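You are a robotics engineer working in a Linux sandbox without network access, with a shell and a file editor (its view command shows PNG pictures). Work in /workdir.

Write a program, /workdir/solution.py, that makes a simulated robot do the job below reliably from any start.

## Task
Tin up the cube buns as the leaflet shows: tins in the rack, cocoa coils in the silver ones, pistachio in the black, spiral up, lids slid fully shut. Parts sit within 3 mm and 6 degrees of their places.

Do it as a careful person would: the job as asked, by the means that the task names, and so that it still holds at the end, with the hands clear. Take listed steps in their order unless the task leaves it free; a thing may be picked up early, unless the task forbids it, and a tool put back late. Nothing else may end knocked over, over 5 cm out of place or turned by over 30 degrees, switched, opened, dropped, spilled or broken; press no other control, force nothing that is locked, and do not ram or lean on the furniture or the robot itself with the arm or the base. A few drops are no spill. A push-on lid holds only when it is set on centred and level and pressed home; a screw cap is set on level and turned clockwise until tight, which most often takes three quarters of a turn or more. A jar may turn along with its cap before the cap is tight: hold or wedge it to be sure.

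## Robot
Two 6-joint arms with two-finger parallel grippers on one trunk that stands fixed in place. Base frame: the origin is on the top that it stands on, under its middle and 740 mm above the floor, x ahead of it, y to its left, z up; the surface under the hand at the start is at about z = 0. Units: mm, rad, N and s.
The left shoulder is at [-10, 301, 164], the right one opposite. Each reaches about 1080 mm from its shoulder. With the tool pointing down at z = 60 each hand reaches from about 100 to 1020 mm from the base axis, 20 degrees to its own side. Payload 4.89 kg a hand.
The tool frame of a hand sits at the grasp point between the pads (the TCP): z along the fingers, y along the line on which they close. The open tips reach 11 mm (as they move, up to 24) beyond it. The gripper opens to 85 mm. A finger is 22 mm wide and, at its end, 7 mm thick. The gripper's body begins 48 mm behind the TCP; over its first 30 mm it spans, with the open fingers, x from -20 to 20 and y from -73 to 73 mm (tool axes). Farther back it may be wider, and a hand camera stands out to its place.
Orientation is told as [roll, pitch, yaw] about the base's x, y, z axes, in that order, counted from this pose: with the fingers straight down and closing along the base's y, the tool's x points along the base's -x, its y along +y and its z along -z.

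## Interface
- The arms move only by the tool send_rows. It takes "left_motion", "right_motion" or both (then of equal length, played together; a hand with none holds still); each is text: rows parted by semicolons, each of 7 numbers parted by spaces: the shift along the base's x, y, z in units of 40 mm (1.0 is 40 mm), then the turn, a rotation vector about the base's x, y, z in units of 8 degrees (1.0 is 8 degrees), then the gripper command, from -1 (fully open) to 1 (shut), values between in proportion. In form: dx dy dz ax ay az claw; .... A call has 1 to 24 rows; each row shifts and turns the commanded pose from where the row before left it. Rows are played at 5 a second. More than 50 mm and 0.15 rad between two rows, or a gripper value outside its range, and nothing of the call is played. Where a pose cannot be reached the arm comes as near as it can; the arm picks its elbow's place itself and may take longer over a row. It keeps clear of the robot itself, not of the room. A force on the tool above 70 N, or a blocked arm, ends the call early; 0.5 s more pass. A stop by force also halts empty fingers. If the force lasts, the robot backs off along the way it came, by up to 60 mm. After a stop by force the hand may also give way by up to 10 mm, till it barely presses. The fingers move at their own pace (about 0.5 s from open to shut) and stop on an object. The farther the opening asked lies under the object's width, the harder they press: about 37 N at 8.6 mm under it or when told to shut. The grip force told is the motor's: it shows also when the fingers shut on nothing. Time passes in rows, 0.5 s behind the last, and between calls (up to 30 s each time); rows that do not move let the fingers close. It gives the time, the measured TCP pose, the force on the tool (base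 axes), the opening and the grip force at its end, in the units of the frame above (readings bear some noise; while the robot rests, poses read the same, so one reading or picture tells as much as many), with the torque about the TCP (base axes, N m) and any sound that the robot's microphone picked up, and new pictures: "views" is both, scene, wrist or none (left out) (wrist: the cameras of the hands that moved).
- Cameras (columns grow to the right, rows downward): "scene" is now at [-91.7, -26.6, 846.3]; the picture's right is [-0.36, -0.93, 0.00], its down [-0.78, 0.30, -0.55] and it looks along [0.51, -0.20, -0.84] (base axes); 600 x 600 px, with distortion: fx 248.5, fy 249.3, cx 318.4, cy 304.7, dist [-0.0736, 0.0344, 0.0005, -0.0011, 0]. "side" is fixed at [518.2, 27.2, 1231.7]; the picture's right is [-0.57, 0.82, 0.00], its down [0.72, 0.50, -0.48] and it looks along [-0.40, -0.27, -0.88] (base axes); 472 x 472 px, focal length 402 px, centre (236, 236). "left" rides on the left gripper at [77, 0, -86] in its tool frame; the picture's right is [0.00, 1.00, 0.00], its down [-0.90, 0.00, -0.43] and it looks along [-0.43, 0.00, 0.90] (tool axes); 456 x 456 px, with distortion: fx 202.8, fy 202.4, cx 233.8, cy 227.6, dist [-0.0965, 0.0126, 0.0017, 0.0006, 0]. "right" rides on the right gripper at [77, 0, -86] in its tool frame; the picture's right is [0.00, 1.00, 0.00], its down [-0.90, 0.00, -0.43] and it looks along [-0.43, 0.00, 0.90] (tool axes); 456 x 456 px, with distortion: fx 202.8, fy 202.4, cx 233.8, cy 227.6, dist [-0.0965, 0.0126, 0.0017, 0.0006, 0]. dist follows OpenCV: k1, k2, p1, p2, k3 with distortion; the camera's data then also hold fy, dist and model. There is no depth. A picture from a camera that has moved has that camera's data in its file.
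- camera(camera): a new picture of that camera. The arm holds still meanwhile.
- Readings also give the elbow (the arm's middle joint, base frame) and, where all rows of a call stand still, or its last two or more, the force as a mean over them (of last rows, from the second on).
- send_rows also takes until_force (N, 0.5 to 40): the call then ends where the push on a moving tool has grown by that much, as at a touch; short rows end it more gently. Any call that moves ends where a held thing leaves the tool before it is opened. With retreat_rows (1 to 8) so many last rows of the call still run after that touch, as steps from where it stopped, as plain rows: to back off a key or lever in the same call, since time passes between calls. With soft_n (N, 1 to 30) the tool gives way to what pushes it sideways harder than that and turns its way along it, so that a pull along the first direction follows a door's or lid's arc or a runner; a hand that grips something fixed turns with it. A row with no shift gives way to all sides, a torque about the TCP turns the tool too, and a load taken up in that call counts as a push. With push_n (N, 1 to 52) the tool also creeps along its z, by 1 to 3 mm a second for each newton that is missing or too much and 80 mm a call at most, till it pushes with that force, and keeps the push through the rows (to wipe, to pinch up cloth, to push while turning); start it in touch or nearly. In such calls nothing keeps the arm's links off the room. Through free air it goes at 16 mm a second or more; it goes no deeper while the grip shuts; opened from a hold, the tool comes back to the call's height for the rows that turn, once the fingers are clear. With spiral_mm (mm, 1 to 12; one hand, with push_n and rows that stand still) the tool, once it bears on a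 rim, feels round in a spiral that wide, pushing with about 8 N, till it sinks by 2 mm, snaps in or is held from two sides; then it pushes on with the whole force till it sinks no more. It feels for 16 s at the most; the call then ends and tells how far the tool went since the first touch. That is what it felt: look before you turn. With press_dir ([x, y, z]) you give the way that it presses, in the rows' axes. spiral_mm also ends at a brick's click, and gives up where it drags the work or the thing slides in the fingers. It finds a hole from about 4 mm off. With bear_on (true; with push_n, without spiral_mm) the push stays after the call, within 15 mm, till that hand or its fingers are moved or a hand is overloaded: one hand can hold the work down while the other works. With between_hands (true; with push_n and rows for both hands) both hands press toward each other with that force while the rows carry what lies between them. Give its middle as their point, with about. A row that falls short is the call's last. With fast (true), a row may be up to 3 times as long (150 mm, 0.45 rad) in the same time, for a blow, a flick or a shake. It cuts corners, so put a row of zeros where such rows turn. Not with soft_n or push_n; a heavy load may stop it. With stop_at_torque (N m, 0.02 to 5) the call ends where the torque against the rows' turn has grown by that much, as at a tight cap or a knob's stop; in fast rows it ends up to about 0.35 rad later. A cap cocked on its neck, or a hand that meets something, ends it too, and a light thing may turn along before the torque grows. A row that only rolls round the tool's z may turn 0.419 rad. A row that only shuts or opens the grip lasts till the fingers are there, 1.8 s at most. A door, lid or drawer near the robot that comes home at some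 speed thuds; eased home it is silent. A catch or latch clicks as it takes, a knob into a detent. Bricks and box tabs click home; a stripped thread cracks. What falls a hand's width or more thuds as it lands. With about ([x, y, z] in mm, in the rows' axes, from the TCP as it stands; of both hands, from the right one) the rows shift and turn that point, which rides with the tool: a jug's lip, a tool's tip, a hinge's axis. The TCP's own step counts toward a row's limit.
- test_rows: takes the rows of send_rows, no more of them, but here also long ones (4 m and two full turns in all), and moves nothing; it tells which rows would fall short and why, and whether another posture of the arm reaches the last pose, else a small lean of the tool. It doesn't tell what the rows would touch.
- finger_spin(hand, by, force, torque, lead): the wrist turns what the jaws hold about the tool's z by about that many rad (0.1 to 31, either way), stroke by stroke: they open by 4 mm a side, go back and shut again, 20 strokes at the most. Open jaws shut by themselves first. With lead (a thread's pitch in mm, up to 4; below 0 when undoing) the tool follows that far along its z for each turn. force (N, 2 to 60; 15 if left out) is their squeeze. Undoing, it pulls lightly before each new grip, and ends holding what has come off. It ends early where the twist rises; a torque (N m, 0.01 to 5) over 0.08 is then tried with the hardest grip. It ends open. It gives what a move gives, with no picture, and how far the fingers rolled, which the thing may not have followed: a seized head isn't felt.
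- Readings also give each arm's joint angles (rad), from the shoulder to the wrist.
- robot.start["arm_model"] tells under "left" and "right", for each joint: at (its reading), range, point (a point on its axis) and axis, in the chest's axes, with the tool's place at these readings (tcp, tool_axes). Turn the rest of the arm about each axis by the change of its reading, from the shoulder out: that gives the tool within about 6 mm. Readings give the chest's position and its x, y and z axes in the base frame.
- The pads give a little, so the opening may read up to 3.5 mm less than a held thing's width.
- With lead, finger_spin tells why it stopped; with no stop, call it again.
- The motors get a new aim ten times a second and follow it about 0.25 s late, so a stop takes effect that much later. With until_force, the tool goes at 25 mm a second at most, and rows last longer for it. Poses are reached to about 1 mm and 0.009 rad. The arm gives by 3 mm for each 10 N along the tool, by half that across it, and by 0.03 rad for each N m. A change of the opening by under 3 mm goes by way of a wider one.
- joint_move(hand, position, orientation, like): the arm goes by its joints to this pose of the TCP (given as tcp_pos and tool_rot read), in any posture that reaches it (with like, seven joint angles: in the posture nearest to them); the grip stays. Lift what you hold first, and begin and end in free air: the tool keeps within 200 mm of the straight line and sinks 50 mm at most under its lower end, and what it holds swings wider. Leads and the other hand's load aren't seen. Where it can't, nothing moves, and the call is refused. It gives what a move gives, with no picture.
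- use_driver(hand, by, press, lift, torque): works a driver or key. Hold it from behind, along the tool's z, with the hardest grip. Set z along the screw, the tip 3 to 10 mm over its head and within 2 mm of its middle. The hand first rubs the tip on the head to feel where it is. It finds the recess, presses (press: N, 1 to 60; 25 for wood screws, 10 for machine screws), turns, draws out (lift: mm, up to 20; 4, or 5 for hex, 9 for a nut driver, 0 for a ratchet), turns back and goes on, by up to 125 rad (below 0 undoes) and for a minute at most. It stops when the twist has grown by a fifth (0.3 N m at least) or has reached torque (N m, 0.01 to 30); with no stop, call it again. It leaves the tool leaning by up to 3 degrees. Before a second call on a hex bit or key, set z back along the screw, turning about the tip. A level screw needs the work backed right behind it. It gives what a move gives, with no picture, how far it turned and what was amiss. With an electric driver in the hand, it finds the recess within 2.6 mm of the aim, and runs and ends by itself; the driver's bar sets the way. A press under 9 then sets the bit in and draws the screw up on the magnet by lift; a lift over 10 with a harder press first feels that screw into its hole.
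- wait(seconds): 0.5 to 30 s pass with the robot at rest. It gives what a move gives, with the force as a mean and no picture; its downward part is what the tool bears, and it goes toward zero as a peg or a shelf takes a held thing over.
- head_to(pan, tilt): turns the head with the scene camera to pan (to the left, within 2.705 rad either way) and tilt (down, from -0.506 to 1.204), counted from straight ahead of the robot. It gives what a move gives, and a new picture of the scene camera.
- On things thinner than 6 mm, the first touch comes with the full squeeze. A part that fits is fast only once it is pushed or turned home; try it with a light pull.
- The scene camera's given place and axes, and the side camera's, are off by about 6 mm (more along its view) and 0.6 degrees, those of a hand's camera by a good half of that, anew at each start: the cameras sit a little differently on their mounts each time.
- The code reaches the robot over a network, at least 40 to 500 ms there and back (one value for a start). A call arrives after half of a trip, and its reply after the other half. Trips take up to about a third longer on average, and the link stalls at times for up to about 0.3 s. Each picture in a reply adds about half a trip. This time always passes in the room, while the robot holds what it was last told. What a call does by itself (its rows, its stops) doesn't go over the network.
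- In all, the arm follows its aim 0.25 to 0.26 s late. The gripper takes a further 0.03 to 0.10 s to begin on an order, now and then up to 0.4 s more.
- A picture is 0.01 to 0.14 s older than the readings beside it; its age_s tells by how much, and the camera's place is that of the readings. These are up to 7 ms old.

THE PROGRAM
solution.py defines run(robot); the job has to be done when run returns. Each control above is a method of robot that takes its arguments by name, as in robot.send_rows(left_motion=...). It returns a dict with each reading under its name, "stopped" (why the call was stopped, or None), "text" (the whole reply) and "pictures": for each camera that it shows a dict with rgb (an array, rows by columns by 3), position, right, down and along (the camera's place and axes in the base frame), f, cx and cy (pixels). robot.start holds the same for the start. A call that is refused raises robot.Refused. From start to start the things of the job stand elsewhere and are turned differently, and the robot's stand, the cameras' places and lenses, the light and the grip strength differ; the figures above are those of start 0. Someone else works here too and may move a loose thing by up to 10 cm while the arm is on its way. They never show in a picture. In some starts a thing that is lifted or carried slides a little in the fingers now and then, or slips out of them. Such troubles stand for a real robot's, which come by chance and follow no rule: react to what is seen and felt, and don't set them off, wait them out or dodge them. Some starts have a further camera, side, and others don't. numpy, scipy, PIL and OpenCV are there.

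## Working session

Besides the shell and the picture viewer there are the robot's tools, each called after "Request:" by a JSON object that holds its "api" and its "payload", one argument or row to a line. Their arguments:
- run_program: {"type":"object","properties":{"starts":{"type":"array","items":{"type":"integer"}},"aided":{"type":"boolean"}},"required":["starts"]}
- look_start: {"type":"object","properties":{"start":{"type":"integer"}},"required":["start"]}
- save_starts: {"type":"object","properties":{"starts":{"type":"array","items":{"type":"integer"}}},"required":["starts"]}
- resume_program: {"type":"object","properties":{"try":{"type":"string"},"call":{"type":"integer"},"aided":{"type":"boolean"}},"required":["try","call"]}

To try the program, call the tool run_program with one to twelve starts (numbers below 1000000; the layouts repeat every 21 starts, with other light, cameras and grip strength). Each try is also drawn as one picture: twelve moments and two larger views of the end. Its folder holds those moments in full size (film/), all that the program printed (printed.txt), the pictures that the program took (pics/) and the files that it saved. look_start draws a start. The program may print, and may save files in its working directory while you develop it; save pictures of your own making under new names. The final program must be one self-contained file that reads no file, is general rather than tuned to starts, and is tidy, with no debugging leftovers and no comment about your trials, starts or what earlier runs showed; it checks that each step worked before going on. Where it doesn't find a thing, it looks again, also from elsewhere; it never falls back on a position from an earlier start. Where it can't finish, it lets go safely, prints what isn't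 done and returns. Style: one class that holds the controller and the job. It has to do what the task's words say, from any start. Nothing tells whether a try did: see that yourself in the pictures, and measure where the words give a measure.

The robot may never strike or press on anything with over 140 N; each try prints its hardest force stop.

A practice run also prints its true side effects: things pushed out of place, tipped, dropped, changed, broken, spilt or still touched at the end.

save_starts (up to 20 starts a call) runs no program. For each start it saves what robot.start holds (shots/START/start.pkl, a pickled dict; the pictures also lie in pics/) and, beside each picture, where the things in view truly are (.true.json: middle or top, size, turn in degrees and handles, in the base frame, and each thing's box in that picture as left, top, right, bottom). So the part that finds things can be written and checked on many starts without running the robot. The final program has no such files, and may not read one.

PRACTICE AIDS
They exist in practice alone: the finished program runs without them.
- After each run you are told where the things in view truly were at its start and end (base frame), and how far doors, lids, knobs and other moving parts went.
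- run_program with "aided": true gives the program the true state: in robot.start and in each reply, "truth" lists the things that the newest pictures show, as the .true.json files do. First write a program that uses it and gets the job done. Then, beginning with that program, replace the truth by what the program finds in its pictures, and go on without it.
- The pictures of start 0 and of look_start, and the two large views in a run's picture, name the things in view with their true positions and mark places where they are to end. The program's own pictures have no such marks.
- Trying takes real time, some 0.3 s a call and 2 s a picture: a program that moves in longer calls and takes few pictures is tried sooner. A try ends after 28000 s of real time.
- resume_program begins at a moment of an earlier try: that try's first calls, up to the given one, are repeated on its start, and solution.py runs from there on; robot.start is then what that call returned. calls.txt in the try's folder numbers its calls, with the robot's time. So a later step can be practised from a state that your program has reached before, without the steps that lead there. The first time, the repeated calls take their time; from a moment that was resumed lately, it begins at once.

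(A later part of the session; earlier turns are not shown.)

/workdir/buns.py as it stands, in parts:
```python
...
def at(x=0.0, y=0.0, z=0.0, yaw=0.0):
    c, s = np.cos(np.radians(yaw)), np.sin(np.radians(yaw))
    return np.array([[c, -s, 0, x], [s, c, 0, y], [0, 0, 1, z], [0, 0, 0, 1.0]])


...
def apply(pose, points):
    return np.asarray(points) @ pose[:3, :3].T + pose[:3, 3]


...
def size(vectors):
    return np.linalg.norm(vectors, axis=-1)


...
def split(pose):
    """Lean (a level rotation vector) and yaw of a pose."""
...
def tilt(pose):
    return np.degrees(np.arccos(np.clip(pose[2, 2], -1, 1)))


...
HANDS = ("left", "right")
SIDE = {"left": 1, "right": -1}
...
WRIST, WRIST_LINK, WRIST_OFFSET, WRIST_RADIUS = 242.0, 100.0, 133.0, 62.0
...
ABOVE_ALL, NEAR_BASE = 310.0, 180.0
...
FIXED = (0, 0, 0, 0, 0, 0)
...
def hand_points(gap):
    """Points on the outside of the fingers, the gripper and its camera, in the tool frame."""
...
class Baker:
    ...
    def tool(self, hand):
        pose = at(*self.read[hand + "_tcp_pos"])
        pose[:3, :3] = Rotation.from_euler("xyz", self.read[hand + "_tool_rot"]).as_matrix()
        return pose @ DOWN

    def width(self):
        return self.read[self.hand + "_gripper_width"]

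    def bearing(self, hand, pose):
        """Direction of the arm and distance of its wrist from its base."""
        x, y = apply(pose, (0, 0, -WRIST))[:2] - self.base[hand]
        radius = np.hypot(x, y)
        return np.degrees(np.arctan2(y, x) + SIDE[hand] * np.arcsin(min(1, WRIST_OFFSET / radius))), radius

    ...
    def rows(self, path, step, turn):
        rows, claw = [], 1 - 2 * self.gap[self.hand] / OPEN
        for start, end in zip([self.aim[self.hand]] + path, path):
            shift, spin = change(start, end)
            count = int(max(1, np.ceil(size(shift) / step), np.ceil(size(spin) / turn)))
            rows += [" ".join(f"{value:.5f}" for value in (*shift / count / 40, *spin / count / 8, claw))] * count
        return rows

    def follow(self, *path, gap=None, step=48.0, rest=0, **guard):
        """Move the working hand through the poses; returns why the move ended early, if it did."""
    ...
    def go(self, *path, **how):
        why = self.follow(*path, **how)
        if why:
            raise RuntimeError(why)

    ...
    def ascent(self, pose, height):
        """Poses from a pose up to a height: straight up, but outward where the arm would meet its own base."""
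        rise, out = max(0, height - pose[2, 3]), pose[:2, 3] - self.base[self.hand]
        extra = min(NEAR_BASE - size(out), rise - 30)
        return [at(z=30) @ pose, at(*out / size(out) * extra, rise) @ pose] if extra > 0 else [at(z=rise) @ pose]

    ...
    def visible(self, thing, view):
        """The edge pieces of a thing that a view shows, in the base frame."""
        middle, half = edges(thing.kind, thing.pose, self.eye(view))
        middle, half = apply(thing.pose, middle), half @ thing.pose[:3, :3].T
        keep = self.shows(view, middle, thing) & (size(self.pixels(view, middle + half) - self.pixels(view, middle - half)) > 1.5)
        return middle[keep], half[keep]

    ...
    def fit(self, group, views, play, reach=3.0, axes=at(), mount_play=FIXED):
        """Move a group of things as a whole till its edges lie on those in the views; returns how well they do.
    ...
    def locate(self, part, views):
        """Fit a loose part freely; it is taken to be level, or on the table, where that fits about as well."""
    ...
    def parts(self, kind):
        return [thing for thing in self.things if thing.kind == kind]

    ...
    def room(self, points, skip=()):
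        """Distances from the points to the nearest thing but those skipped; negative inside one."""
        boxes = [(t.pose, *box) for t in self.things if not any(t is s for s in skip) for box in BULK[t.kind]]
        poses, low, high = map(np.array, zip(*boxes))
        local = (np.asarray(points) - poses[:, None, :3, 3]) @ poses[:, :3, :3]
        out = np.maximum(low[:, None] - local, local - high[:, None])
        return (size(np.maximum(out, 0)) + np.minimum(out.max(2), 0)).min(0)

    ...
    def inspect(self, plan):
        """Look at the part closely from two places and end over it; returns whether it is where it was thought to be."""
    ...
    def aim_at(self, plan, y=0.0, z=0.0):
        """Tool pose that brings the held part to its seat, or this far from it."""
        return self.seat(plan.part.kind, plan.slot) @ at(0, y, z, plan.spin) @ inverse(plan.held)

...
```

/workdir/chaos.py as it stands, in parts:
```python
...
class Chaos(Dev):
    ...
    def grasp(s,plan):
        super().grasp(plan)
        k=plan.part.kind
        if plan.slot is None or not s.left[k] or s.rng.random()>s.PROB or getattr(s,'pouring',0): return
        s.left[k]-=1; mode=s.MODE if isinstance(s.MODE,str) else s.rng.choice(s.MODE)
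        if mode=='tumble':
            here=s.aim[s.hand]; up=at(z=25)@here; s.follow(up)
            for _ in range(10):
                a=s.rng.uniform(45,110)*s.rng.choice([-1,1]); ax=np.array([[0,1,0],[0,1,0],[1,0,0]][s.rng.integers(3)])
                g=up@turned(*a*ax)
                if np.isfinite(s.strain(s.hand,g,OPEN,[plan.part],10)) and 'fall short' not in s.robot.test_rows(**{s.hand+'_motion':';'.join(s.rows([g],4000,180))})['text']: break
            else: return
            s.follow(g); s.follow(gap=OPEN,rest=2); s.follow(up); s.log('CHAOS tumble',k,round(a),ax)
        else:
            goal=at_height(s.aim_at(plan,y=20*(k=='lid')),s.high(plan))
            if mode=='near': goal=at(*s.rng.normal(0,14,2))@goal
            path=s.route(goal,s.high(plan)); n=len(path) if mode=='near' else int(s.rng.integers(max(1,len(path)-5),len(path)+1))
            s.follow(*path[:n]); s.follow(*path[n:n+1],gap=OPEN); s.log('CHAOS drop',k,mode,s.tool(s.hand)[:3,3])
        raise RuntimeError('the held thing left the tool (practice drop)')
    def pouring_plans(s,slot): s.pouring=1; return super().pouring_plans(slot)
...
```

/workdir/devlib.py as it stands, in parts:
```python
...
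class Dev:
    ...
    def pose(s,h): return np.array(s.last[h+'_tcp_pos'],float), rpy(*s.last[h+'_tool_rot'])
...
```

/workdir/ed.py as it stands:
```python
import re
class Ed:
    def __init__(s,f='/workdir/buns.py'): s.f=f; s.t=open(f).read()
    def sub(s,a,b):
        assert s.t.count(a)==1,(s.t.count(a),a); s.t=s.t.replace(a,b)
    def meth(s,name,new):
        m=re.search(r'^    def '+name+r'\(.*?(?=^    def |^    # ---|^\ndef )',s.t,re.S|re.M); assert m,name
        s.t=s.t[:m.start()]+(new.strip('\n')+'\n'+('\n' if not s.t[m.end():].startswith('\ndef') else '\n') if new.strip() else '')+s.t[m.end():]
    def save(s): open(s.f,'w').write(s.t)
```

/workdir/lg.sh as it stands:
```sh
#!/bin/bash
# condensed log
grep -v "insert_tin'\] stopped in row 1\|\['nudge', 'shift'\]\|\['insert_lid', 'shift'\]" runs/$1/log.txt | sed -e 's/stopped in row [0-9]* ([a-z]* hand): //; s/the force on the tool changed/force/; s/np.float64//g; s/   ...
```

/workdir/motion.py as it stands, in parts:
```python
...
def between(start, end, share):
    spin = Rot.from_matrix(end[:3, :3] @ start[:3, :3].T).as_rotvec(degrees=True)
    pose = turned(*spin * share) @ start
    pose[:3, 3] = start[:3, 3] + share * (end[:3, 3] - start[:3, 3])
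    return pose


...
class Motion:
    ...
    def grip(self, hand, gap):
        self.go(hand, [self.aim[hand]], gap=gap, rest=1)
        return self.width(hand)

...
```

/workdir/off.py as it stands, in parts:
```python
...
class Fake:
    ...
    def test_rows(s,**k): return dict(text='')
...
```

View /workdir/v.png

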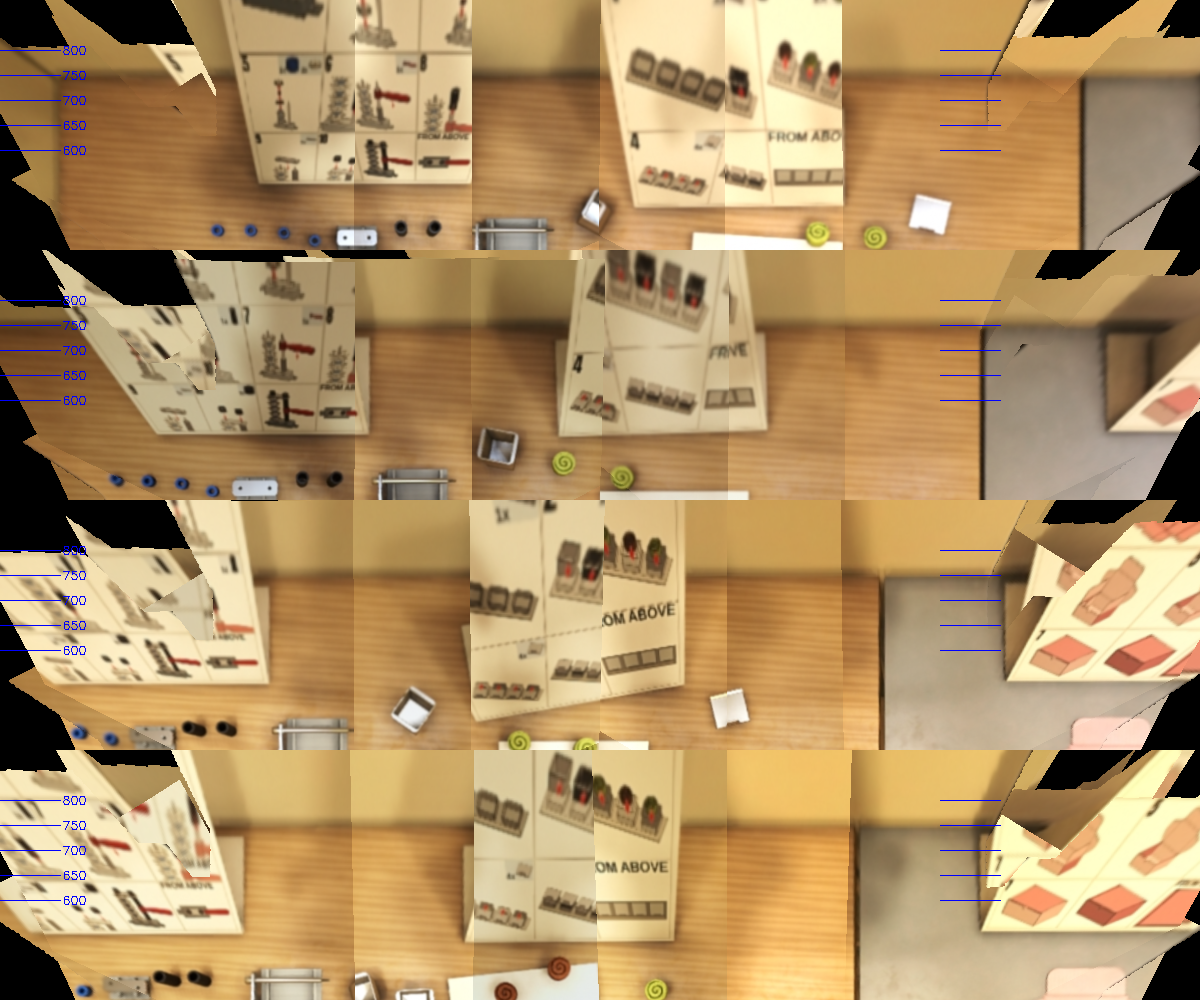

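```bash
cd /workdir; ./lg.sh 023_start73 200 | grep -A52 -m1 "BACK OUT" | grep -v "truth"; echo -----;  ./lg.sh 023_start64 200 | grep -B6 -A1 "BACK OUT"; echo ----; ./lg.sh 023_start65 200 | grep -B4 -A6 "VERIFY F\|BACK OUT"; echo ----;  ./lg.sh 023_start63 200 | grep -B3 -A3 "INSPECT F\|BACK OUT"
```

```text
351 #56 BACK OUT holding False the held thing left the tool; 
354 #56 SEEK coil [454.7 85. 118.5]
366 #60 discover coil ['(456.7,85.9,8.4 y-0 t0) s0 q0.90 l-0.9 ERR[ 0.7 -0.1 0.1] tilt0'] 
366 #60 PLAN coil (456.7,85.9,8.4 y-0 t0) -> 0 right lean 0/0 w 42 cost 4 
377 #62 inspect 0.87 0.85 (456.8,86.1,7.1 y-0 t0) [ 0.1 0.2 -1.3] ERR[ 0.8 0.1 -1.2] tilt0
386 #63 hold q0.83 [-1.6 0.1 -1.2] [-0.1 -0.1 -0. ] w 41.9 rack q0.87 [ 0. -0.] ERR[-0.2 0.8 0.3] tilt0 
399 #65 content 0 q0.81 [ 1.6 -0.5] ERR[ 0.1 0.1 -0.3] tilt0 tin ERR[-0.5 -0.2 0. ] tilt0
399 #65 nudge
414 #67 content 0 q0.80 [ 0.5 -0.5] ERR[ 0.1 0. -0.3] tilt0 tin ERR[-0.5 -0.4 0. ] tilt0
414 #67 PLAN coil (409.0,182.8,8.2 y-0 t0) -> 2 right lean 0/0 w 42 cost 5 
421 #69 inspect 0.95 0.97 (409.0,183.2,7.6 y-1 t0) [-0. 0.4 -0.6] ERR[ 0. 0.2 -0.7] tilt0
432 #70 hold q0.78 [-1.4 -0. 0.5] [ 0. -0. 0.1] w 42.0 rack q0.76 [0. 0.] ERR[-0.4 1.4 -0.3] tilt0 
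446 #72 content 0 q0.89 [2.2 0.3] ERR[-0.4 0.2 -0.3] tilt0 tin ERR[0.2 0.4 0. ] tilt0
446 #72 nudge
461 #74 content 0 q0.81 [1.5 0.4] ERR[-0.5 0.1 -0.3] tilt0 tin ERR[ 0.1 -0.4 0. ] tilt0
461 #74 PLAN coil (237.1,165.8,0.0 y-0 t0) -> 1 right lean 0/0 w 42 cost 8 
468 #76 inspect 0.77 0.71 (237.0,165.8,0.0 y0 t0) [-0.1 -0. 0. ] ERR[ 0. -0.2 -0.3] tilt0
479 #76 stop ['hover', 'travel'] the held thing left the tool; [133.2 53.3 120.7] F [-0.1 0.3 0.8] w 35.9 []
479 #76 BACK OUT holding False the held thing left the tool; 
481 #76 SEEK coil [133.2 53.3 120.7]
493 #80 discover coil [] 
500 #82 CONTENT ASKEW 1 q-1.00 [0. 0.] ERR[-3.9 -3. -7.3] tilt90 tin ERR[ 0.1 -0. 0. ] tilt0
500 #82 nudge
505 #82 stop ['nudge', 'settle'] force [137.5 53.1 72.6] F [0.4 0.3 1.5] w 0.2 []
513 #84 CONTENT ASKEW 1 q-1.00 [0. 0.] ERR[-3.9 -3.9 -7.3] tilt90 tin ERR[0.1 0.1 0. ] tilt0
513 #84 nudge
518 #84 stop ['nudge', 'settle'] force [138. 53.4 72.7] F [-0.1 0.3 1.6] w 0.0 []
526 #86 CONTENT ASKEW 1 q-1.00 [ 0. -0.] ERR[-3.7 -3.7 -7.3] tilt90 tin ERR[0.3 0.3 0. ] tilt0
526 #86 BED 1 True {1}
539 #88 inspect 0.66 0.58 (136.8,56.5,7.7 y-87 t2) [-0.5 3.2 4.7] ERR[-0.5 4.4 4.7] tilt0
548 #88 POUR (367.1,-310.0,98.3 y0 t125) right lean 47/80 cost 122
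566 #89 hold q0.84 [2.7 0.4 3.8] [0.1 3.1 0.2] w 55.9 rack q0.45 [0. 0.] ERR[0.4 1.6 0.4] tilt2 
566 #89 BACK OUT holding True the rack has moved
573 #89 stop ['back_out', 'put_down'] force [135.9 66.2 61.4] F [0.1 0.6 0.6] w 55.9 []
576 #89 REGAIN RACK
618 #100 rack (129.2,8.7,0.0 y-88 t0) 0.36000000000000004 ERR[ 0.2 -0.3 0. ] tilt0
618 #100 SEEK tin [134.1 67.3 112.5]
629 #104 discover tin ['(136.9,53.1,3.1 y-88 t0) s1 q0.84 l-1.8 ERR[-0.1 0.1 0.1] tilt0'] 
629 #104 SEEK coil [ 412.9 -310. 66.2]
649 #108 discover coil [] 
656 #110 content 1 q0.94 [0.1 0.7] ERR[ 0.8 0.2 -0.3] tilt0 tin ERR[0.1 0.3 0. ] tilt0
660 #112 content 0 q0.76 [1.8 0.5] ERR[ 0. -0. -0.3] tilt0 tin ERR[ 0.5 -0.2 0. ] tilt0
660 #112 nudge
678 #114 content 0 q0.80 [1. 0.6] ERR[ 0.1 -0.2 -0.3] tilt0 tin ERR[ 0.5 -0.2 0. ] tilt0
683 #116 content 0 q0.75 [ 0.7 -0.4] ERR[ 0.4 0.1 -0.3] tilt0 tin ERR[-0.2 -0.1 0. ] tilt0
683 #116 discover coil [] 
716 #123 discover coil ['(659.1,-279.8,21.9 y2 t91) s1 q0.73 l-0.2 ERR[-0.4 0.5 0.8] tilt90'] 
716 #123 PLAN tin (136.9,53.1,3.1 y-88 t0) -> 1 right lean 15/15 w 56 cost 41 
726 #125 inspect 0.80 0.71 (136.8,53.2,3.2 y-88 t0) [-0.1 0. 0. ] ERR[-0.2 0.2 0.2] tilt0
-----
384 #57 inspect 0.82 0.79 (460.9,-13.6,0.0 y0 t0) [-0.3 0.3 0. ] ERR[-0.1 0.4 -0.3] tilt0
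395 #58 hold q0.77 [ 0.2 -0.1 0.5] [0. 0. 0.1] w 41.8 rack q0.83 [0. 0.] ERR[0.5 0.3 0.9] tilt0 
410 #60 content 1 q0.95 [1.2 0.8] ERR[ 0.3 0.2 -0.3] tilt0 tin ERR[-0.5 -0.7 0. ] tilt0
410 #60 PLAN coil (394.2,10.5,9.1 y0 t0) -> 3 right lean 0/0 w 42 cost 1 
417 #62 inspect 0.86 0.81 (394.1,10.4,8.8 y0 t0) [-0.1 -0.1 -0.3] ERR[0.1 0.4 0.5] tilt0
422 #62 stop ['grasp', 'settle'] force [393.2 10.8 54.2] F [ 0.7 -0.2 1.6] w 58.4 []
422 #62 BACK OUT holding False force by as much as was asked; the commanded pose now lies on the row's line, as far along as the tool got
424 #62 SEEK coil [393.2 10.8 54.2]
--
480 #73 inspect 0.99 0.95 (370.9,29.7,8.4 y0 t0) [-0. 0.4 -0.4] ERR[-0.1 0.7 0.1] tilt0
492 #74 hold q0.80 [-0.3 0.3 -0.4] [0.1 0.1 0.1] w 42.6 rack q0.74 [0. 0.] ERR[0.4 0.4 1.2] tilt0 
506 #76 content 1 q0.72 [ 0.5 -0.7] ERR[-0.1 0.3 -0.3] tilt0 tin ERR[-0.4 -0.3 0. ] tilt0
506 #76 PLAN lid (473.5,-284.0,0.0 y-113 t0) -> 0 right lean 0/0 w 3 cost 2 
514 #78 inspect 0.85 0.83 (473.6,-283.8,0.0 y-113 t0) [0.1 0.3 0. ] ERR[ 0.6 0.2 -0.3] tilt0
528 #78 stop ['hover', 'travel'] the held thing left the tool [324.9 -53.2 138.5] F [0.7 0.3 0.9] w 0.0 []
528 #78 BACK OUT holding False the held thing left the tool; 
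529 #78 SEEK lid [324.9 -53.2 138.5]
--
671 #95 hold q0.82 [1.1 0.3 2.7] [-0. 0.1 0. ] w 2.9 rack q0.77 [ 0.7 -0.5] ERR[0.5 0.3 0.9] tilt3 tin ERR[ 0.9 -0.3 0. ] tilt0
680 #95 stop ['insert_lid', '<genexpr>'] force [194.9 -1.5 93. ] F [ 0.3 -0.3 0.7] w 3.3 []
684 #96 hold q0.84 [0.9 0.1 2. ] [-0.1 0. 0. ] w 2.9 rack q0.75 [0. 0.] ERR[0.3 0.4 1.2] tilt3 tin ERR[-0.1 0.7 0. ] tilt0
691 #96 stop ['insert_lid', '<genexpr>'] force [198. -1.3 92.4] F [-0.1 -0.1 3.6] w 3.5 []
695 #97 hold q0.81 [-1.8 -0.1 5. ] [-0. 0. -0.] w 3.0 rack q0.66 [ 1. -0.5] ERR[ 0.3 -0.9 0.8] tilt0 tin ERR[0.1 1.3 0. ] tilt0
709 #97 stop ['insert_lid', '<genexpr>'] force [220.1 -0.9 95.6] F [ 0.2 -0.6 0.7] w 3.3 []
714 #97 BACK OUT holding True the lid does not slide on
725 #97 stop ['back_out', 'put_down'] force [ 168.3 -250.9 42.1] F [1.1 0.9 0.5] w 2.9 []
----
656 #82 verify lid True q0.88 [-0.5 0.7 51. ] [ 0. 0. -0.2] rack q0.64 [-0.2 0.5] ERR[-0.4 0.4 -0.3] tilt0
656 #82 PLAN lid (269.4,-556.1,0.0 y-84 t0) -> 2 right lean 15/15 w 70 cost 78 
666 #84 inspect 0.79 0.72 (270.0,-555.9,0.0 y-84 t0) [0.6 0.2 0. ] ERR[ 0. 0.1 -0.3] tilt0
683 #85 hold q0.70 [ 0.2 0.7 -1.5] [0. 0.1 0. ] w 69.4 rack q0.67 [0. 0.] ERR[0.6 0.5 1.8] tilt0 tin ERR[ 0.1 -0.2 0. ] tilt0
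702 #87 VERIFY FAILED lid True q0.68 [ 0.6 2. 53.2] [-1.3 -0.9 0.1] rack q0.60 [-0.1 0.4] ERR[-0.5 0.8 1.9] tilt0
702 #87 PLAN lid (264.2,-205.4,56.2 y-91 t2) -> 2 right lean 16/15 w 3 cost 37 
712 #89 inspect 0.67 0.67 (263.5,-205.3,56.2 y-91 t0) [-0.7 0.1 -0. ] ERR[-1.5 0.7 1.9] tilt0
728 #90 hold q0.91 [-0.4 0.9 1.3] [-0. -0.1 0. ] w 2.8 rack q0.70 [0. 0.] ERR[-1.3 0.1 0.9] tilt0 tin ERR[-0.8 0.3 0. ] tilt0
748 #92 verify lid True q0.94 [ 0.1 1.8 51. ] [0. 0. 0.3] rack q0.61 [ 0.1 -0.1] ERR[-0.9 0.1 -0.3] tilt0
748 #92 PLAN lid (184.3,-435.1,0.0 y-112 t0) -> 3 right lean 45/45 w 70 cost 110 
758 #94 inspect 0.94 0.92 (184.7,-434.9,0.0 y-112 t0) [0.4 0.2 0. ] ERR[-0.3 0.1 -0.3] tilt0
775 #95 hold q0.27 [-6.8 0.5 8.6] [0.1 0.1 0. ] w 69.6 ERR[ 3.8 0.1 -4.9] tilt56 tin ERR[-0.2 0.7 0. ] tilt0
775 #95 BACK OUT holding True the part has slipped
784 #95 stop ['back_out', 'put_down'] force [ 191.5 -436. 46.6] F [-0.4 1. -0.5] w 69.6 []
786 #95 stop ['back_out', 'shift'] force [ 191.3 -436.1 44.2] F [ 0. 0.1 -0.9] w 69.6 []
789 #95 SEEK lid [ 191.3 -436.1 44.2]
805 #99 discover lid ['(193.0,-436.8,0.0 y-111 t0) sNone q1.01 l0.5 ERR[-1. 0.2 -0.3] tilt0'] 
805 #99 truth [([194.0, -437.0, 13.0], 0)]
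805 #99 PLAN lid (193.0,-436.8,0.0 y-111 t0) -> 3 right lean 30/30 w 70 cost 115 
----
192 #31 hold q0.63 [0.2 0.7 0.2] [-0. -0.4 0. ] w 55.9 rack q1.08 [0. 0.] ERR[-0.9 -0.4 1. ] tilt0 
207 #33 verify tin True q-1.00 [0.2 0.2 0. ] [0. 0. 0.1] rack q1.01 [-0.3 0. ] ERR[-0.2 -0.9 0. ] tilt0
207 #33 PLAN tin (138.5,163.1,0.0 y101 t0) -> 1 right lean 0/0 w 56 cost 15 
215 #35 INSPECT FAILED 0.62 0.62 (138.6,163.2,0.0 y101 t0) [0.2 0.1 0. ] ERR[ 37.6 -33.8 0. ] tilt0
215 #35 SEEK tin [138.6 163.2 28. ]
228 #39 discover tin ['(100.1,196.8,0.0 y101 t0) s1 q0.91 l-2.2 ERR[-0.9 -0.2 0. ] tilt0'] 
228 #39 truth [([266.0, 98.0, 31.0], 0), ([101.0, 197.0, 28.0], 0)]
--
596 #86 stop ['insert_lid', '<genexpr>'] force [204.4 -84.8 90.9] F [0.5 0.4 0.9] w 3.0 []
600 #87 hold q0.74 [-1. -0.6 -4.1] [ 0. -5. 0.3] w 2.7 rack q0.73 [0. 0.] ERR[-0.6 -0.9 2.6] tilt5 tin ERR[ 1. -0.9 0. ] tilt0
608 #88 hold q0.69 [-5.8 -0.6 8.5] [ 0. -3. 0.3] w 2.9 ERR[ -0.2 -2.1 -10.4] tilt5 tin ERR[ 1. -0.9 0. ] tilt0
608 #88 BACK OUT holding True the part has slipped
621 #88 stop ['back_out', 'put_down'] force [ 174.3 -661.3 34.9] F [ 0.5 -0.2 0.6] w 2.9 []
625 #88 SEEK lid [ 174.3 -660.8 84.3]
638 #92 discover lid ['(197.8,-643.4,0.0 y-59 t0) sNone q0.94 l0.7 ERR[-0.2 -0.4 -0.3] tilt0'] 
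```

```bash
cd /workdir; cat > t34.py <<'EOF'
import glob,re,sys,numpy as np
R=[]
for f in sorted(sum([glob.glob(f'runs/{r}_*/log.txt') for r in sys.argv[1:]],[])):
    L=open(f).read().split('\n'); cur=None
    for i,l in enumerate(L):
        m=re.search(r'PLAN (\w+) .* lean (\d+)/(\d+) w (\d+)',l)
        if m: cur=m.groups(); k=0
        if '  hold q' in l and cur and cur[0]=='lid':
            k+=1; v=[np.array(x.split(),float) for x in re.findall(r'\[([-\d. ]+)\]',l)]; t=re.search(r'tilt(\d+)',l)
            out='?'
            for n in L[i+1:]:
                if 'genexpr' in n: out='JAM'; break
                if 'VERIFY F' in n: out='VERFAIL'; break
                if 'verify' in n: out='ok'; break
                if 'BACK OUT' in n: out='back'; break
                if '  hold q' in n: out='notouch'; break
            R.append((f.split('/')[1],cur[2],cur[3],k,v[0],v[1],int(t.group(1)) if t else -1,out))
for w in ('3','70'):
    print('width',w,'first-try ok',sum(r[2]==w and r[3]==1 and r[7]=='ok' for r in R),'of',sum(r[2]==w and r[3]==1 for r in R))
    for r in R:
        if r[2]==w and (r[7]!='ok' or r[3]>1 or r[6]>1 or np.hypot(*r[4][[0,2]])>3): print('  ',*r)
EOF
python t34.py 017 018 020 023 | cut -c1-100
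```

```text
width 3 first-try ok 98 of 122
   017_start0 30 3 1 [-1.4  0.1 -2. ] [ 0.  -4.2  0. ] 4 ok
   017_start0 0 3 1 [-0.8  0.9  5. ] [0.1 0.7 0.1] 1 JAM
   017_start0 0 3 2 [-0.4  0.5  4.6] [-0.   0.7 -0. ] 1 ok
   017_start12 0 3 1 [ 0.1  0.5 -1.5] [ 0.  -0.2  0. ] 0 JAM
   017_start12 0 3 2 [ 0.1  0.2 -1.5] [-0.  -0.4  0. ] 1 JAM
   017_start12 0 3 3 [ 0.1  0.3 -1.7] [ 0.  -0.3  0. ] 1 ok
   018_start23 0 3 1 [ 0. -0. -1.] [ 0.  -1.6  0. ] 0 JAM
   018_start23 0 3 2 [-0.1  0.4 -1. ] [ 0.1 -1.1  0. ] 1 ok
   018_start28 0 3 1 [ 0.3  0.3 -0.8] [-0.1 -2.2 -0. ] 2 ok
   018_start28 15 3 1 [ 0.1  0.1 -4. ] [-0.1 -1.3 -0.1] 1 ok
   018_start28 30 3 1 [-0.5  0.5 -0.4] [-0.   0.4 -0.1] 1 JAM
   018_start28 30 3 2 [-0.4  0.6 -0.8] [-0.   0.7 -0.2] 1 ok
   018_start30 0 3 1 [ 0.7  0.9 -1.9] [ 0.1  0.1 -0.1] 0 JAM
   018_start30 0 3 2 [ 1.   0.6 -2. ] [-0.   0.2 -0.1] 0 ok
   018_start31 15 3 1 [-0.5  0.3 -2. ] [-0.1 -1.6  0.2] 0 JAM
   018_start31 15 3 2 [-0.5  0.1 -2.9] [-0.  -1.9  0.2] 2 JAM
   018_start31 15 3 3 [-0.8  0.3 -2.3] [-0.  -2.2  0.2] 2 JAM
   018_start31 30 3 1 [-0.1  0.8 -0. ] [-0.1 -1.3 -0. ] 1 JAM
   018_start31 30 3 2 [ 0.1  0.6 -0.9] [-0.1 -1.9 -0. ] 2 JAM
   018_start31 30 3 3 [ 0.3  0.6 -0.7] [ 0.1 -1.8 -0.1] 3 JAM
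   018_start31 30 3 1 [-0.8 -0.  -1.4] [-0.   0.6  0.2] 2 JAM
   018_start31 30 3 2 [-0.6  0.4 -1.5] [0.1 2.  0.3] 2 ok
   018_start35 15 3 1 [-0.1 -0.  -0.5] [ 0.  -1.6  0.2] 0 JAM
   018_start35 15 3 2 [-0.3 -0.2 -1.1] [ 0.1 -2.4  0.4] 2 JAM
   018_start35 15 3 3 [-0.5 -0.  -1. ] [-0.  -2.6  0.5] 2 JAM
   018_start36 0 3 1 [-0.4  0.3  6.1] [-0.  -0.2  0.1] 0 JAM
   018_start36 0 3 2 [-0.   0.5  5. ] [-0.   0.   0.1] 1 ok
   018_start36 15 3 1 [ 0.1  0.5 -0.3] [ 0.2 -1.2 -0.1] 0 JAM
   018_start36 15 3 2 [-0.3  0.5 -0.8] [ 0.2 -2.4 -0.3] 1 JAM
   018_start36 15 3 3 [-0.6  0.6 -0.9] [ 0.1 -2.7 -0.3] 3 JAM
   018_start36 30 3 1 [ 0.3  0.6 -0.1] [ 0.2 -0.7 -0.1] 1 JAM
   018_start36 30 3 2 [ 0.1  0.8 -0.2] [ 0.1 -0.6 -0.1] 0 ok
   018_start38 15 3 1 [-0.8  0.1 -0. ] [ 0.  -1.9  0.1] 0 JAM
   018_start38 15 3 2 [-0.7  0.  -0.5] [ 0.  -2.4  0.1] 2 JAM
   018_start38 15 3 3 [-1.1  0.4 -0.3] [ 0.  -2.5  0.2] 2 JAM
   018_start39 0 3 1 [-1.2  0.4 -3.6] [-0.1 -1.5  0.1] 1 ok
   018_start39 15 3 1 [ 1.9  0.4 -4.2] [ 0.  -0.1 -0.1] 0 ok
   020_start19 0 3 1 [0.2 0.5 4.7] [ 0.2 -0.   0. ] 1 ok
   020_start8 30 3 1 [-0.7 -0.4  3.3] [ 0.1 -0.1  0. ] 5 VERFAIL
   020_start8 30 3 1 [-2.   0.1  3. ] [ 0.  -0.2 -0. ] 3 JAM
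   020_start8 30 3 2 [-2.  -0.5  2.2] [ 0.  -0.2 -0.1] 3 JAM
   020_start8 30 3 3 [-2.4 -0.2  2.6] [ 0.1 -0.1  0. ] 3 JAM
   020_start8 45 3 1 [-0.1  0.6  0.1] [ 0.1 -0.   0.1] 1 back
   023_start63 15 3 1 [-0.4 -0.3 -3.5] [ 0.  -4.4  0.1] 0 JAM
   023_start63 15 3 2 [-1.  -0.6 -4.1] [ 0.  -5.   0.3] 5 notouch
   023_start63 15 3 3 [-5.8 -0.6  8.5] [ 0.  -3.   0.3] 5 back
   023_start63 30 3 1 [-4.8  0.  -1. ] [-0.1 -7.7  0.1] 10 JAM
   023_start63 30 3 2 [-5.   0.7 -0.3] [ -0.1 -10.5   0.1] 3 ok
   023_start64 0 3 1 [0.4 0.4 4.3] [-0.   0.2  0. ] 0 ok
   023_start64 30 3 1 [1.1 0.3 2.7] [-0.   0.1  0. ] 3 JAM
   023_start64 30 3 2 [0.9 0.1 2. ] [-0.1  0.   0. ] 3 JAM
   023_start64 30 3 3 [-1.8 -0.1  5. ] [-0.  0. -0.] 0 JAM
   023_start66 15 3 1 [-1.3  0.   4.5] [ 0.  -0.1  0.1] 1 ok
   023_start67 0 3 1 [-0.7  0.9  5.1] [-0.  -0.2  0.1] 0 ok
   023_start67 0 3 1 [2.2 1.  7.1] [-0.1 -0.2  0.1] 2 JAM
   023_start67 0 3 2 [2.8 0.4 5.3] [-0.  -0.2  0.1] 2 JAM
   023_start67 0 3 3 [2.7 0.1 5.5] [-0.  -0.2  0. ] 2 JAM
   023_start68 30 3 1 [-1.8  0.   4.4] [-0.  -0.1 -0.1] 1 JAM
   023_start68 30 3 2 [-2.   0.5  4.2] [ 0.  -0.1 -0.1] 2 JAM
   023_start68 30 3 3 [-1.8 -0.1  3.8] [ 0.  -0.2 -0.1] 1 JAM
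   023_start68 0 3 1 [1.4 0.6 2.2] [ 0.2 -0.  -0. ] 0 JAM
   023_start68 0 3 2 [1.6 0.4 1.2] [ 0.1  0.  -0. ] 1 JAM
   023_start68 0 3 3 [1.5 0.4 1.4] [ 0.1  0.  -0.1] 1 ok
   023_start69 30 3 1 [ 2.2  0.1 -0.3] [0.  0.1 0.1] 0 JAM
   023_start69 30 3 2 [-0.2 -0.  -1.9] [0.1 0.1 0. ] 0 ok
   023_start73 15 3 1 [-0.4  0.  -1.1] [ 0. -0.  0.] 0 JAM
   023_start73 15 3 2 [-1.   0.  -0.5] [ 0.1 -0.   0. ] 0 ok
width 70 first-try ok 16 of 21
   018_start35 30 70 1 [-1.2  0.3 -0. ] [ 0.2 -0.6  0.1] 0 JAM
   018_start35 30 70 2 [-1.2  0.3 -0.2] [ 0.  -1.9  0.3] 1 ok
   020_start19 30 70 1 [1.3 0.8 0.2] [-0.   0.  -0.1] 0 JAM
   020_start19 30 70 2 [ 1.5  0.5 -0.1] [ 0.  -0.  -0.1] 1 ok
   020_start8 30 70 1 [-1.2  0.4 -0.9] [ 0.  -0.2  0. ] 0 JAM
   020_start8 30 70 2 [-1.   0.3 -0.8] [ 0.1 -0.1  0. ] 0 ok
   023_start65 15 70 1 [ 0.2  0.7 -1.5] [0.  0.1 0. ] 0 VERFAIL
   023_start65 45 70 1 [-6.8  0.5  8.6] [0.1 0.1 0. ] 56 back
```

```bash
cd /workdir; cat > p1.py <<'EOF'
from ed import Ed
e=Ed()
# A
e.sub('''            if why or "push_n" in guard:
                self.aim[hand] = self.tool(hand)
                return why
''','''            if why or "push_n" in guard:
                self.aim[hand] = self.tool(hand)
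                if why and LOST in why:
                    raise RuntimeError(LOST)
                return why
''')
e.sub('''OPEN = 85.0
''','''OPEN = 85.0
LOST = "the held thing left the tool"
''')
e.sub('''if "left the tool" not in str(trouble):''','''if str(trouble) != LOST:''')
e.sub('''from itertools import product
''','''from contextlib import suppress
from itertools import product
''')
# B
e.sub('''self.go(gap=grip.width - 6 if part.kind == "coil" else 0, rest=1)''','''self.go(gap=grip.width - (6 if part.kind == "coil" else 11), rest=1)''')
# C
e.sub('''        shoulder = at(*self.base[self.hand], yaw=np.degrees(self.read[self.hand + "_joint angles"][0]) - 90 * SIDE[self.hand])
''','''        shoulder = at(*self.base[self.hand], yaw=self.bearing(self.hand, self.tool(self.hand))[0] - 90 * SIDE[self.hand])
''')
# D
e.sub('''        return self.locate(part, views) > least and self.fit([part], views[-1:], FIXED, 1) > 0.8 * least
''','''        return self.locate(part, views) > least and (len(self.visible(part, views[-1])[0]) < 10
                                                     or self.fit([part], views[-1:], FIXED, 1) > 0.8 * least)
''')
e.sub('''        if not self.inspect(plan):
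            return False
''','''        if not self.inspect(plan):
            self.spoiled.append((plan.hand, plan.pick))
            return False
''')
# E
e.sub('''    "pole": [''','''    "wall": [((0, -2000, 0), (500, 2000, 2000))],
    "pole": [''')
e.sub('''        self.things = [Record(kind="pole", pose=at(), slot=None)] + [Record(kind="base", pose=at(*self.base[h]), slot=None) for h in HANDS]
''','''        self.wall = Record(kind="wall", pose=at(x=650), slot=None)
        self.things = [self.wall, Record(kind="pole", pose=at(), slot=None)]
        self.things += [Record(kind="base", pose=at(*self.base[hand]), slot=None) for hand in HANDS]
''')
e.sub('''        """Leaflets stand at the back, at this station and the next ones; low moves keep in front of them."""''',
      '''        """Leaflets stand before the back wall, at this station and the next ones; low moves keep in front of them."""''')
e.sub('''for t in self.parts("leaflet") for x in (-210, 210)))
''','''for t in self.parts("leaflet") for x in (-210, 210)))
            self.wall.pose = at(x=max(leaflet.pose[0, 3] for leaflet in self.parts("leaflet")) + LEAFLET_DEPTH)
''')
e.sub('''POURING = 125.0
''','''POURING, LEAFLET_DEPTH = 125.0, 195.0
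''')
e.sub('''            a, b = (at(x=min(0, self.safe_x - pose[0, 3]) * (pose[2, 3] < ABOVE_ALL - 10)) @ pose for pose in (path[-1], descent[0]))
''','''            a, b = self.drawn_in(path[-1]), self.drawn_in(descent[0])
''')
e.sub('''    def route(self, goal, height, start=None):
        """Poses up to the height, across in front of the leaflets and down to the goal; higher where a load tilts."""
        hand = self.hand
        start = self.aim[hand] if start is None else start
''','''    def drawn_in(self, pose):
        """The pose, drawn back till hand and wrist can pass the leaflets."""
        front = max(pose[0, 3], apply(pose, (0, 0, -WRIST))[0] - 60)
        return pose if pose[2, 3] > ABOVE_ALL - 10 else at(x=min(0, self.safe_x - front)) @ pose

    def route(self, goal, height):
        """Poses up to the height, across in front of the leaflets and down to the goal; higher where a load tilts."""
        hand, start = self.hand, self.aim[self.hand]
''')
# F
e.meth('rise','''
    def rise(self, height):
        """Lift the hand; where the robot's own body is in the way, it steps aside first."""
        start = self.aim[self.hand]
        for distance, yaw in [(0, 0), *product((25, 60), range(0, 360, 45))]:
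            aside = at(*distance * at(yaw=yaw)[:2, 0]) @ start
            path = self.ascent(aside, height)
            clear = not distance or self.room(apply(aside, hand_points(self.width()))).min() > 5
            if clear and self.possible([aside, at(z=(path[-1] - aside)[2, 3] / 3) @ aside] + path[-1:]):
                with suppress(RuntimeError):
                    if distance:
                        self.follow(aside, until_force=6)
                    self.follow(*path)
                return
''')
e.meth('reachable','''
    def possible(self, poses):
        """Whether the robot says that the working hand can get to all these poses."""
        with suppress(self.robot.Refused):
            reply = self.robot.test_rows(**{self.hand + "_motion": ";".join(self.rows(poses, 4000, 180))})
            return "fall short" not in reply["text"]
        return False

    def reachable(self, goal, height=0.0):
        """Whether the working hand can get to a pose from the height over it, with some play to all sides."""
        *between, top = self.ascent(goal, height)
        path = self.route(top, height)
        path = [path[i] for i in np.unique(np.linspace(0, len(path) - 1, 11).round().astype(int))]
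        middle = between[0] if between else at(z=(top - goal)[2, 3] / 2) @ goal
        return self.possible(path + [at(x, y, z) @ pose for pose, z in ((top, 4), (middle, 0), (goal, -4))
                                     for x, y in ((8, 0), (0, 8), (-8, 0), (0, -8))])
''')
e.sub('''        return (max(0, 290 - radius) / 3 + max(0, radius - 840) / 3 + max(0, roll - 110) / 4 + roll / 40
''','''        crowding = max(0, 260 - size(pose[:2, 3] - self.base[HANDS[hand == "left"]]))
        return (max(0, 290 - radius) / 3 + max(0, radius - 840) / 3 + max(0, roll - 110) / 4 + roll / 40 + crowding / 2
''')
# lids: two tries
e.sub('''        self.follow(self.aim_at(plan, 20, 20), self.aim_at(plan, z=16), until_force=6)
        for _ in range(3):''','''        self.follow(self.aim_at(plan, 20, 20), self.aim_at(plan, z=16), until_force=6)
        for _ in range(2):''')
# H
e.sub('''        goals = [(at(z=z) @ goal, None, 0, z) for sign, z in product((1, -1), (20, 40))''','''        goals = [(at(z=z) @ goal, None, 0, 2 * z + 40 * max(0, -goal[0, 2])) for sign, z in product((1, -1), (5, 20, 40))''')
e.save()
EOF
python p1.py; python -c "import buns"; sed -i "s/(practice drop)')/')/; s/RuntimeError('the held thing left the tool ')/RuntimeError(LOST)/" chaos.py; grep -n LOST chaos.py; ./lg.sh 023_start73 200 | grep -A25 "^716 #123 PLAN" | cut -c1-170
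```

```text
27:        raise RuntimeError(LOST)
716 #123 PLAN tin (136.9,53.1,3.1 y-88 t0) -> 1 right lean 15/15 w 56 cost 41 
726 #125 inspect 0.80 0.71 (136.8,53.2,3.2 y-88 t0) [-0.1 0. 0. ] ERR[-0.2 0.2 0.2] tilt0
734 #126 hold q0.80 [ 1. 0.1 -1.4] [ 0.1 -0.1 0.1] w 55.8 rack q0.88 [0. 0.] ERR[0.2 0.2 1. ] tilt0 
748 #128 verify tin True q-1.00 [-0.5 0.1 0. ] [0. 0. 0.1] rack q0.86 [-0.1 0.3] ERR[-0.3 -0.2 0. ] tilt0
748 #128 PLAN coil (659.1,-279.8,21.9 y2 t91) -> (348.0,-38.1,5.4 y-58 t15) right lean 38/38 w 42 cost 18 
756 #130 inspect 0.67 0.64 (660.9,-280.3,22.5 y-2 t90) [ 1.8 -0.5 0.5] ERR[0.3 0. 1.5] tilt90
776 #130 stop ['carry_out', 'put_down'] force [354.7 -33.7 31.1] F [0.3 0. 0.8] w 41.6 []
778 #130 SEEK coil [345. -40. 18.5]
789 #134 discover coil ['(343.0,-41.9,0.0 y-0 t0) s1 q0.74 l-0.2 ERR[ 0. 0.1 -0.3] tilt0'] 
789 #134 truth [([343.0, -42.0, 14.0], 0)]
789 #134 PLAN coil (343.0,-41.9,0.0 y-0 t0) -> 1 right lean 0/0 w 42 cost 8 
797 #136 inspect 0.71 0.60 (343.2,-41.8,0.0 y-0 t0) [0.2 0.1 0. ] ERR[ 0.2 0.2 -0.3] tilt0
807 #137 hold q0.73 [-0.4 -0.5 0.2] [-0.1 -0.1 0.1] w 42.0 rack q0.82 [0. 0.] ERR[ 0.7 0.7 -0.2] tilt0 
820 #139 content 1 q0.98 [0.8 0.7] ERR[ 0.4 -0.2 -0.3] tilt0 tin ERR[-0.3 -0.4 0. ] tilt0
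820 #139 PLAN lid (317.1,-219.7,0.0 y165 t0) -> 3 right lean 0/0 w 3 cost 2 
827 #141 inspect 0.95 0.90 (317.2,-219.8,0.0 y165 t0) [ 0. -0.1 0. ] ERR[ 0.2 0.2 -0.3] tilt0
844 #142 hold q0.74 [ 0.4 -0.2 -1.8] [-0. -0. 0.1] w 2.6 rack q0.86 [ 0. -0.] ERR[0.1 0.1 1.3] tilt0 tin ERR[-0.5 -0.3 0. ] tilt0
864 #144 verify lid True q0.88 [ 0.5 0.4 51. ] [ 0. 0. -0.4] rack q0.69 [0.6 0.3] ERR[-0.5 0.6 -0.3] tilt0
864 #144 PLAN lid (262.9,-106.5,0.0 y113 t0) -> 0 right lean 15/15 w 3 cost 21 
874 #146 inspect 0.84 0.86 (262.8,-106.6,0.0 y113 t0) [-0.1 -0.2 0. ] ERR[-0.2 0.4 -0.3] tilt0
893 #147 hold q0.75 [-0.4 0. -1.1] [ 0. -0. 0.] w 2.8 rack q0.82 [0. 0.] ERR[-0.1 0.1 0.4] tilt0 tin ERR[-0.7 0.3 0. ] tilt0
901 #147 stop ['insert_lid', '<genexpr>'] force [ 90.6 143.9 89.1] F [-0.2 -0.8 3.5] w 2.8 []
906 #148 hold q0.78 [-1. 0. -0.5] [ 0.1 -0. 0. ] w 2.8 rack q0.82 [ 0. -0.] ERR[-0.1 1.4 0.5] tilt0 tin ERR[0.3 1.3 0. ] tilt0
927 #150 verify lid True q0.89 [-0.4 0.3 51. ] [0. 0. 0.1] rack q0.83 [-0.2 -0.2] ERR[-0.6 0.4 -0.3] tilt0
945 #150 PLAN lid (260.5,53.4,0.0 y37 t0) -> 1 left lean 15/15 w 3 cost 60 
950 #152 inspect 0.80 0.65 (260.3,53.4,0.0 y37 t0) [-0.2 0. 0. ] ERR[ 0.3 0.4 -0.3] tilt0
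```

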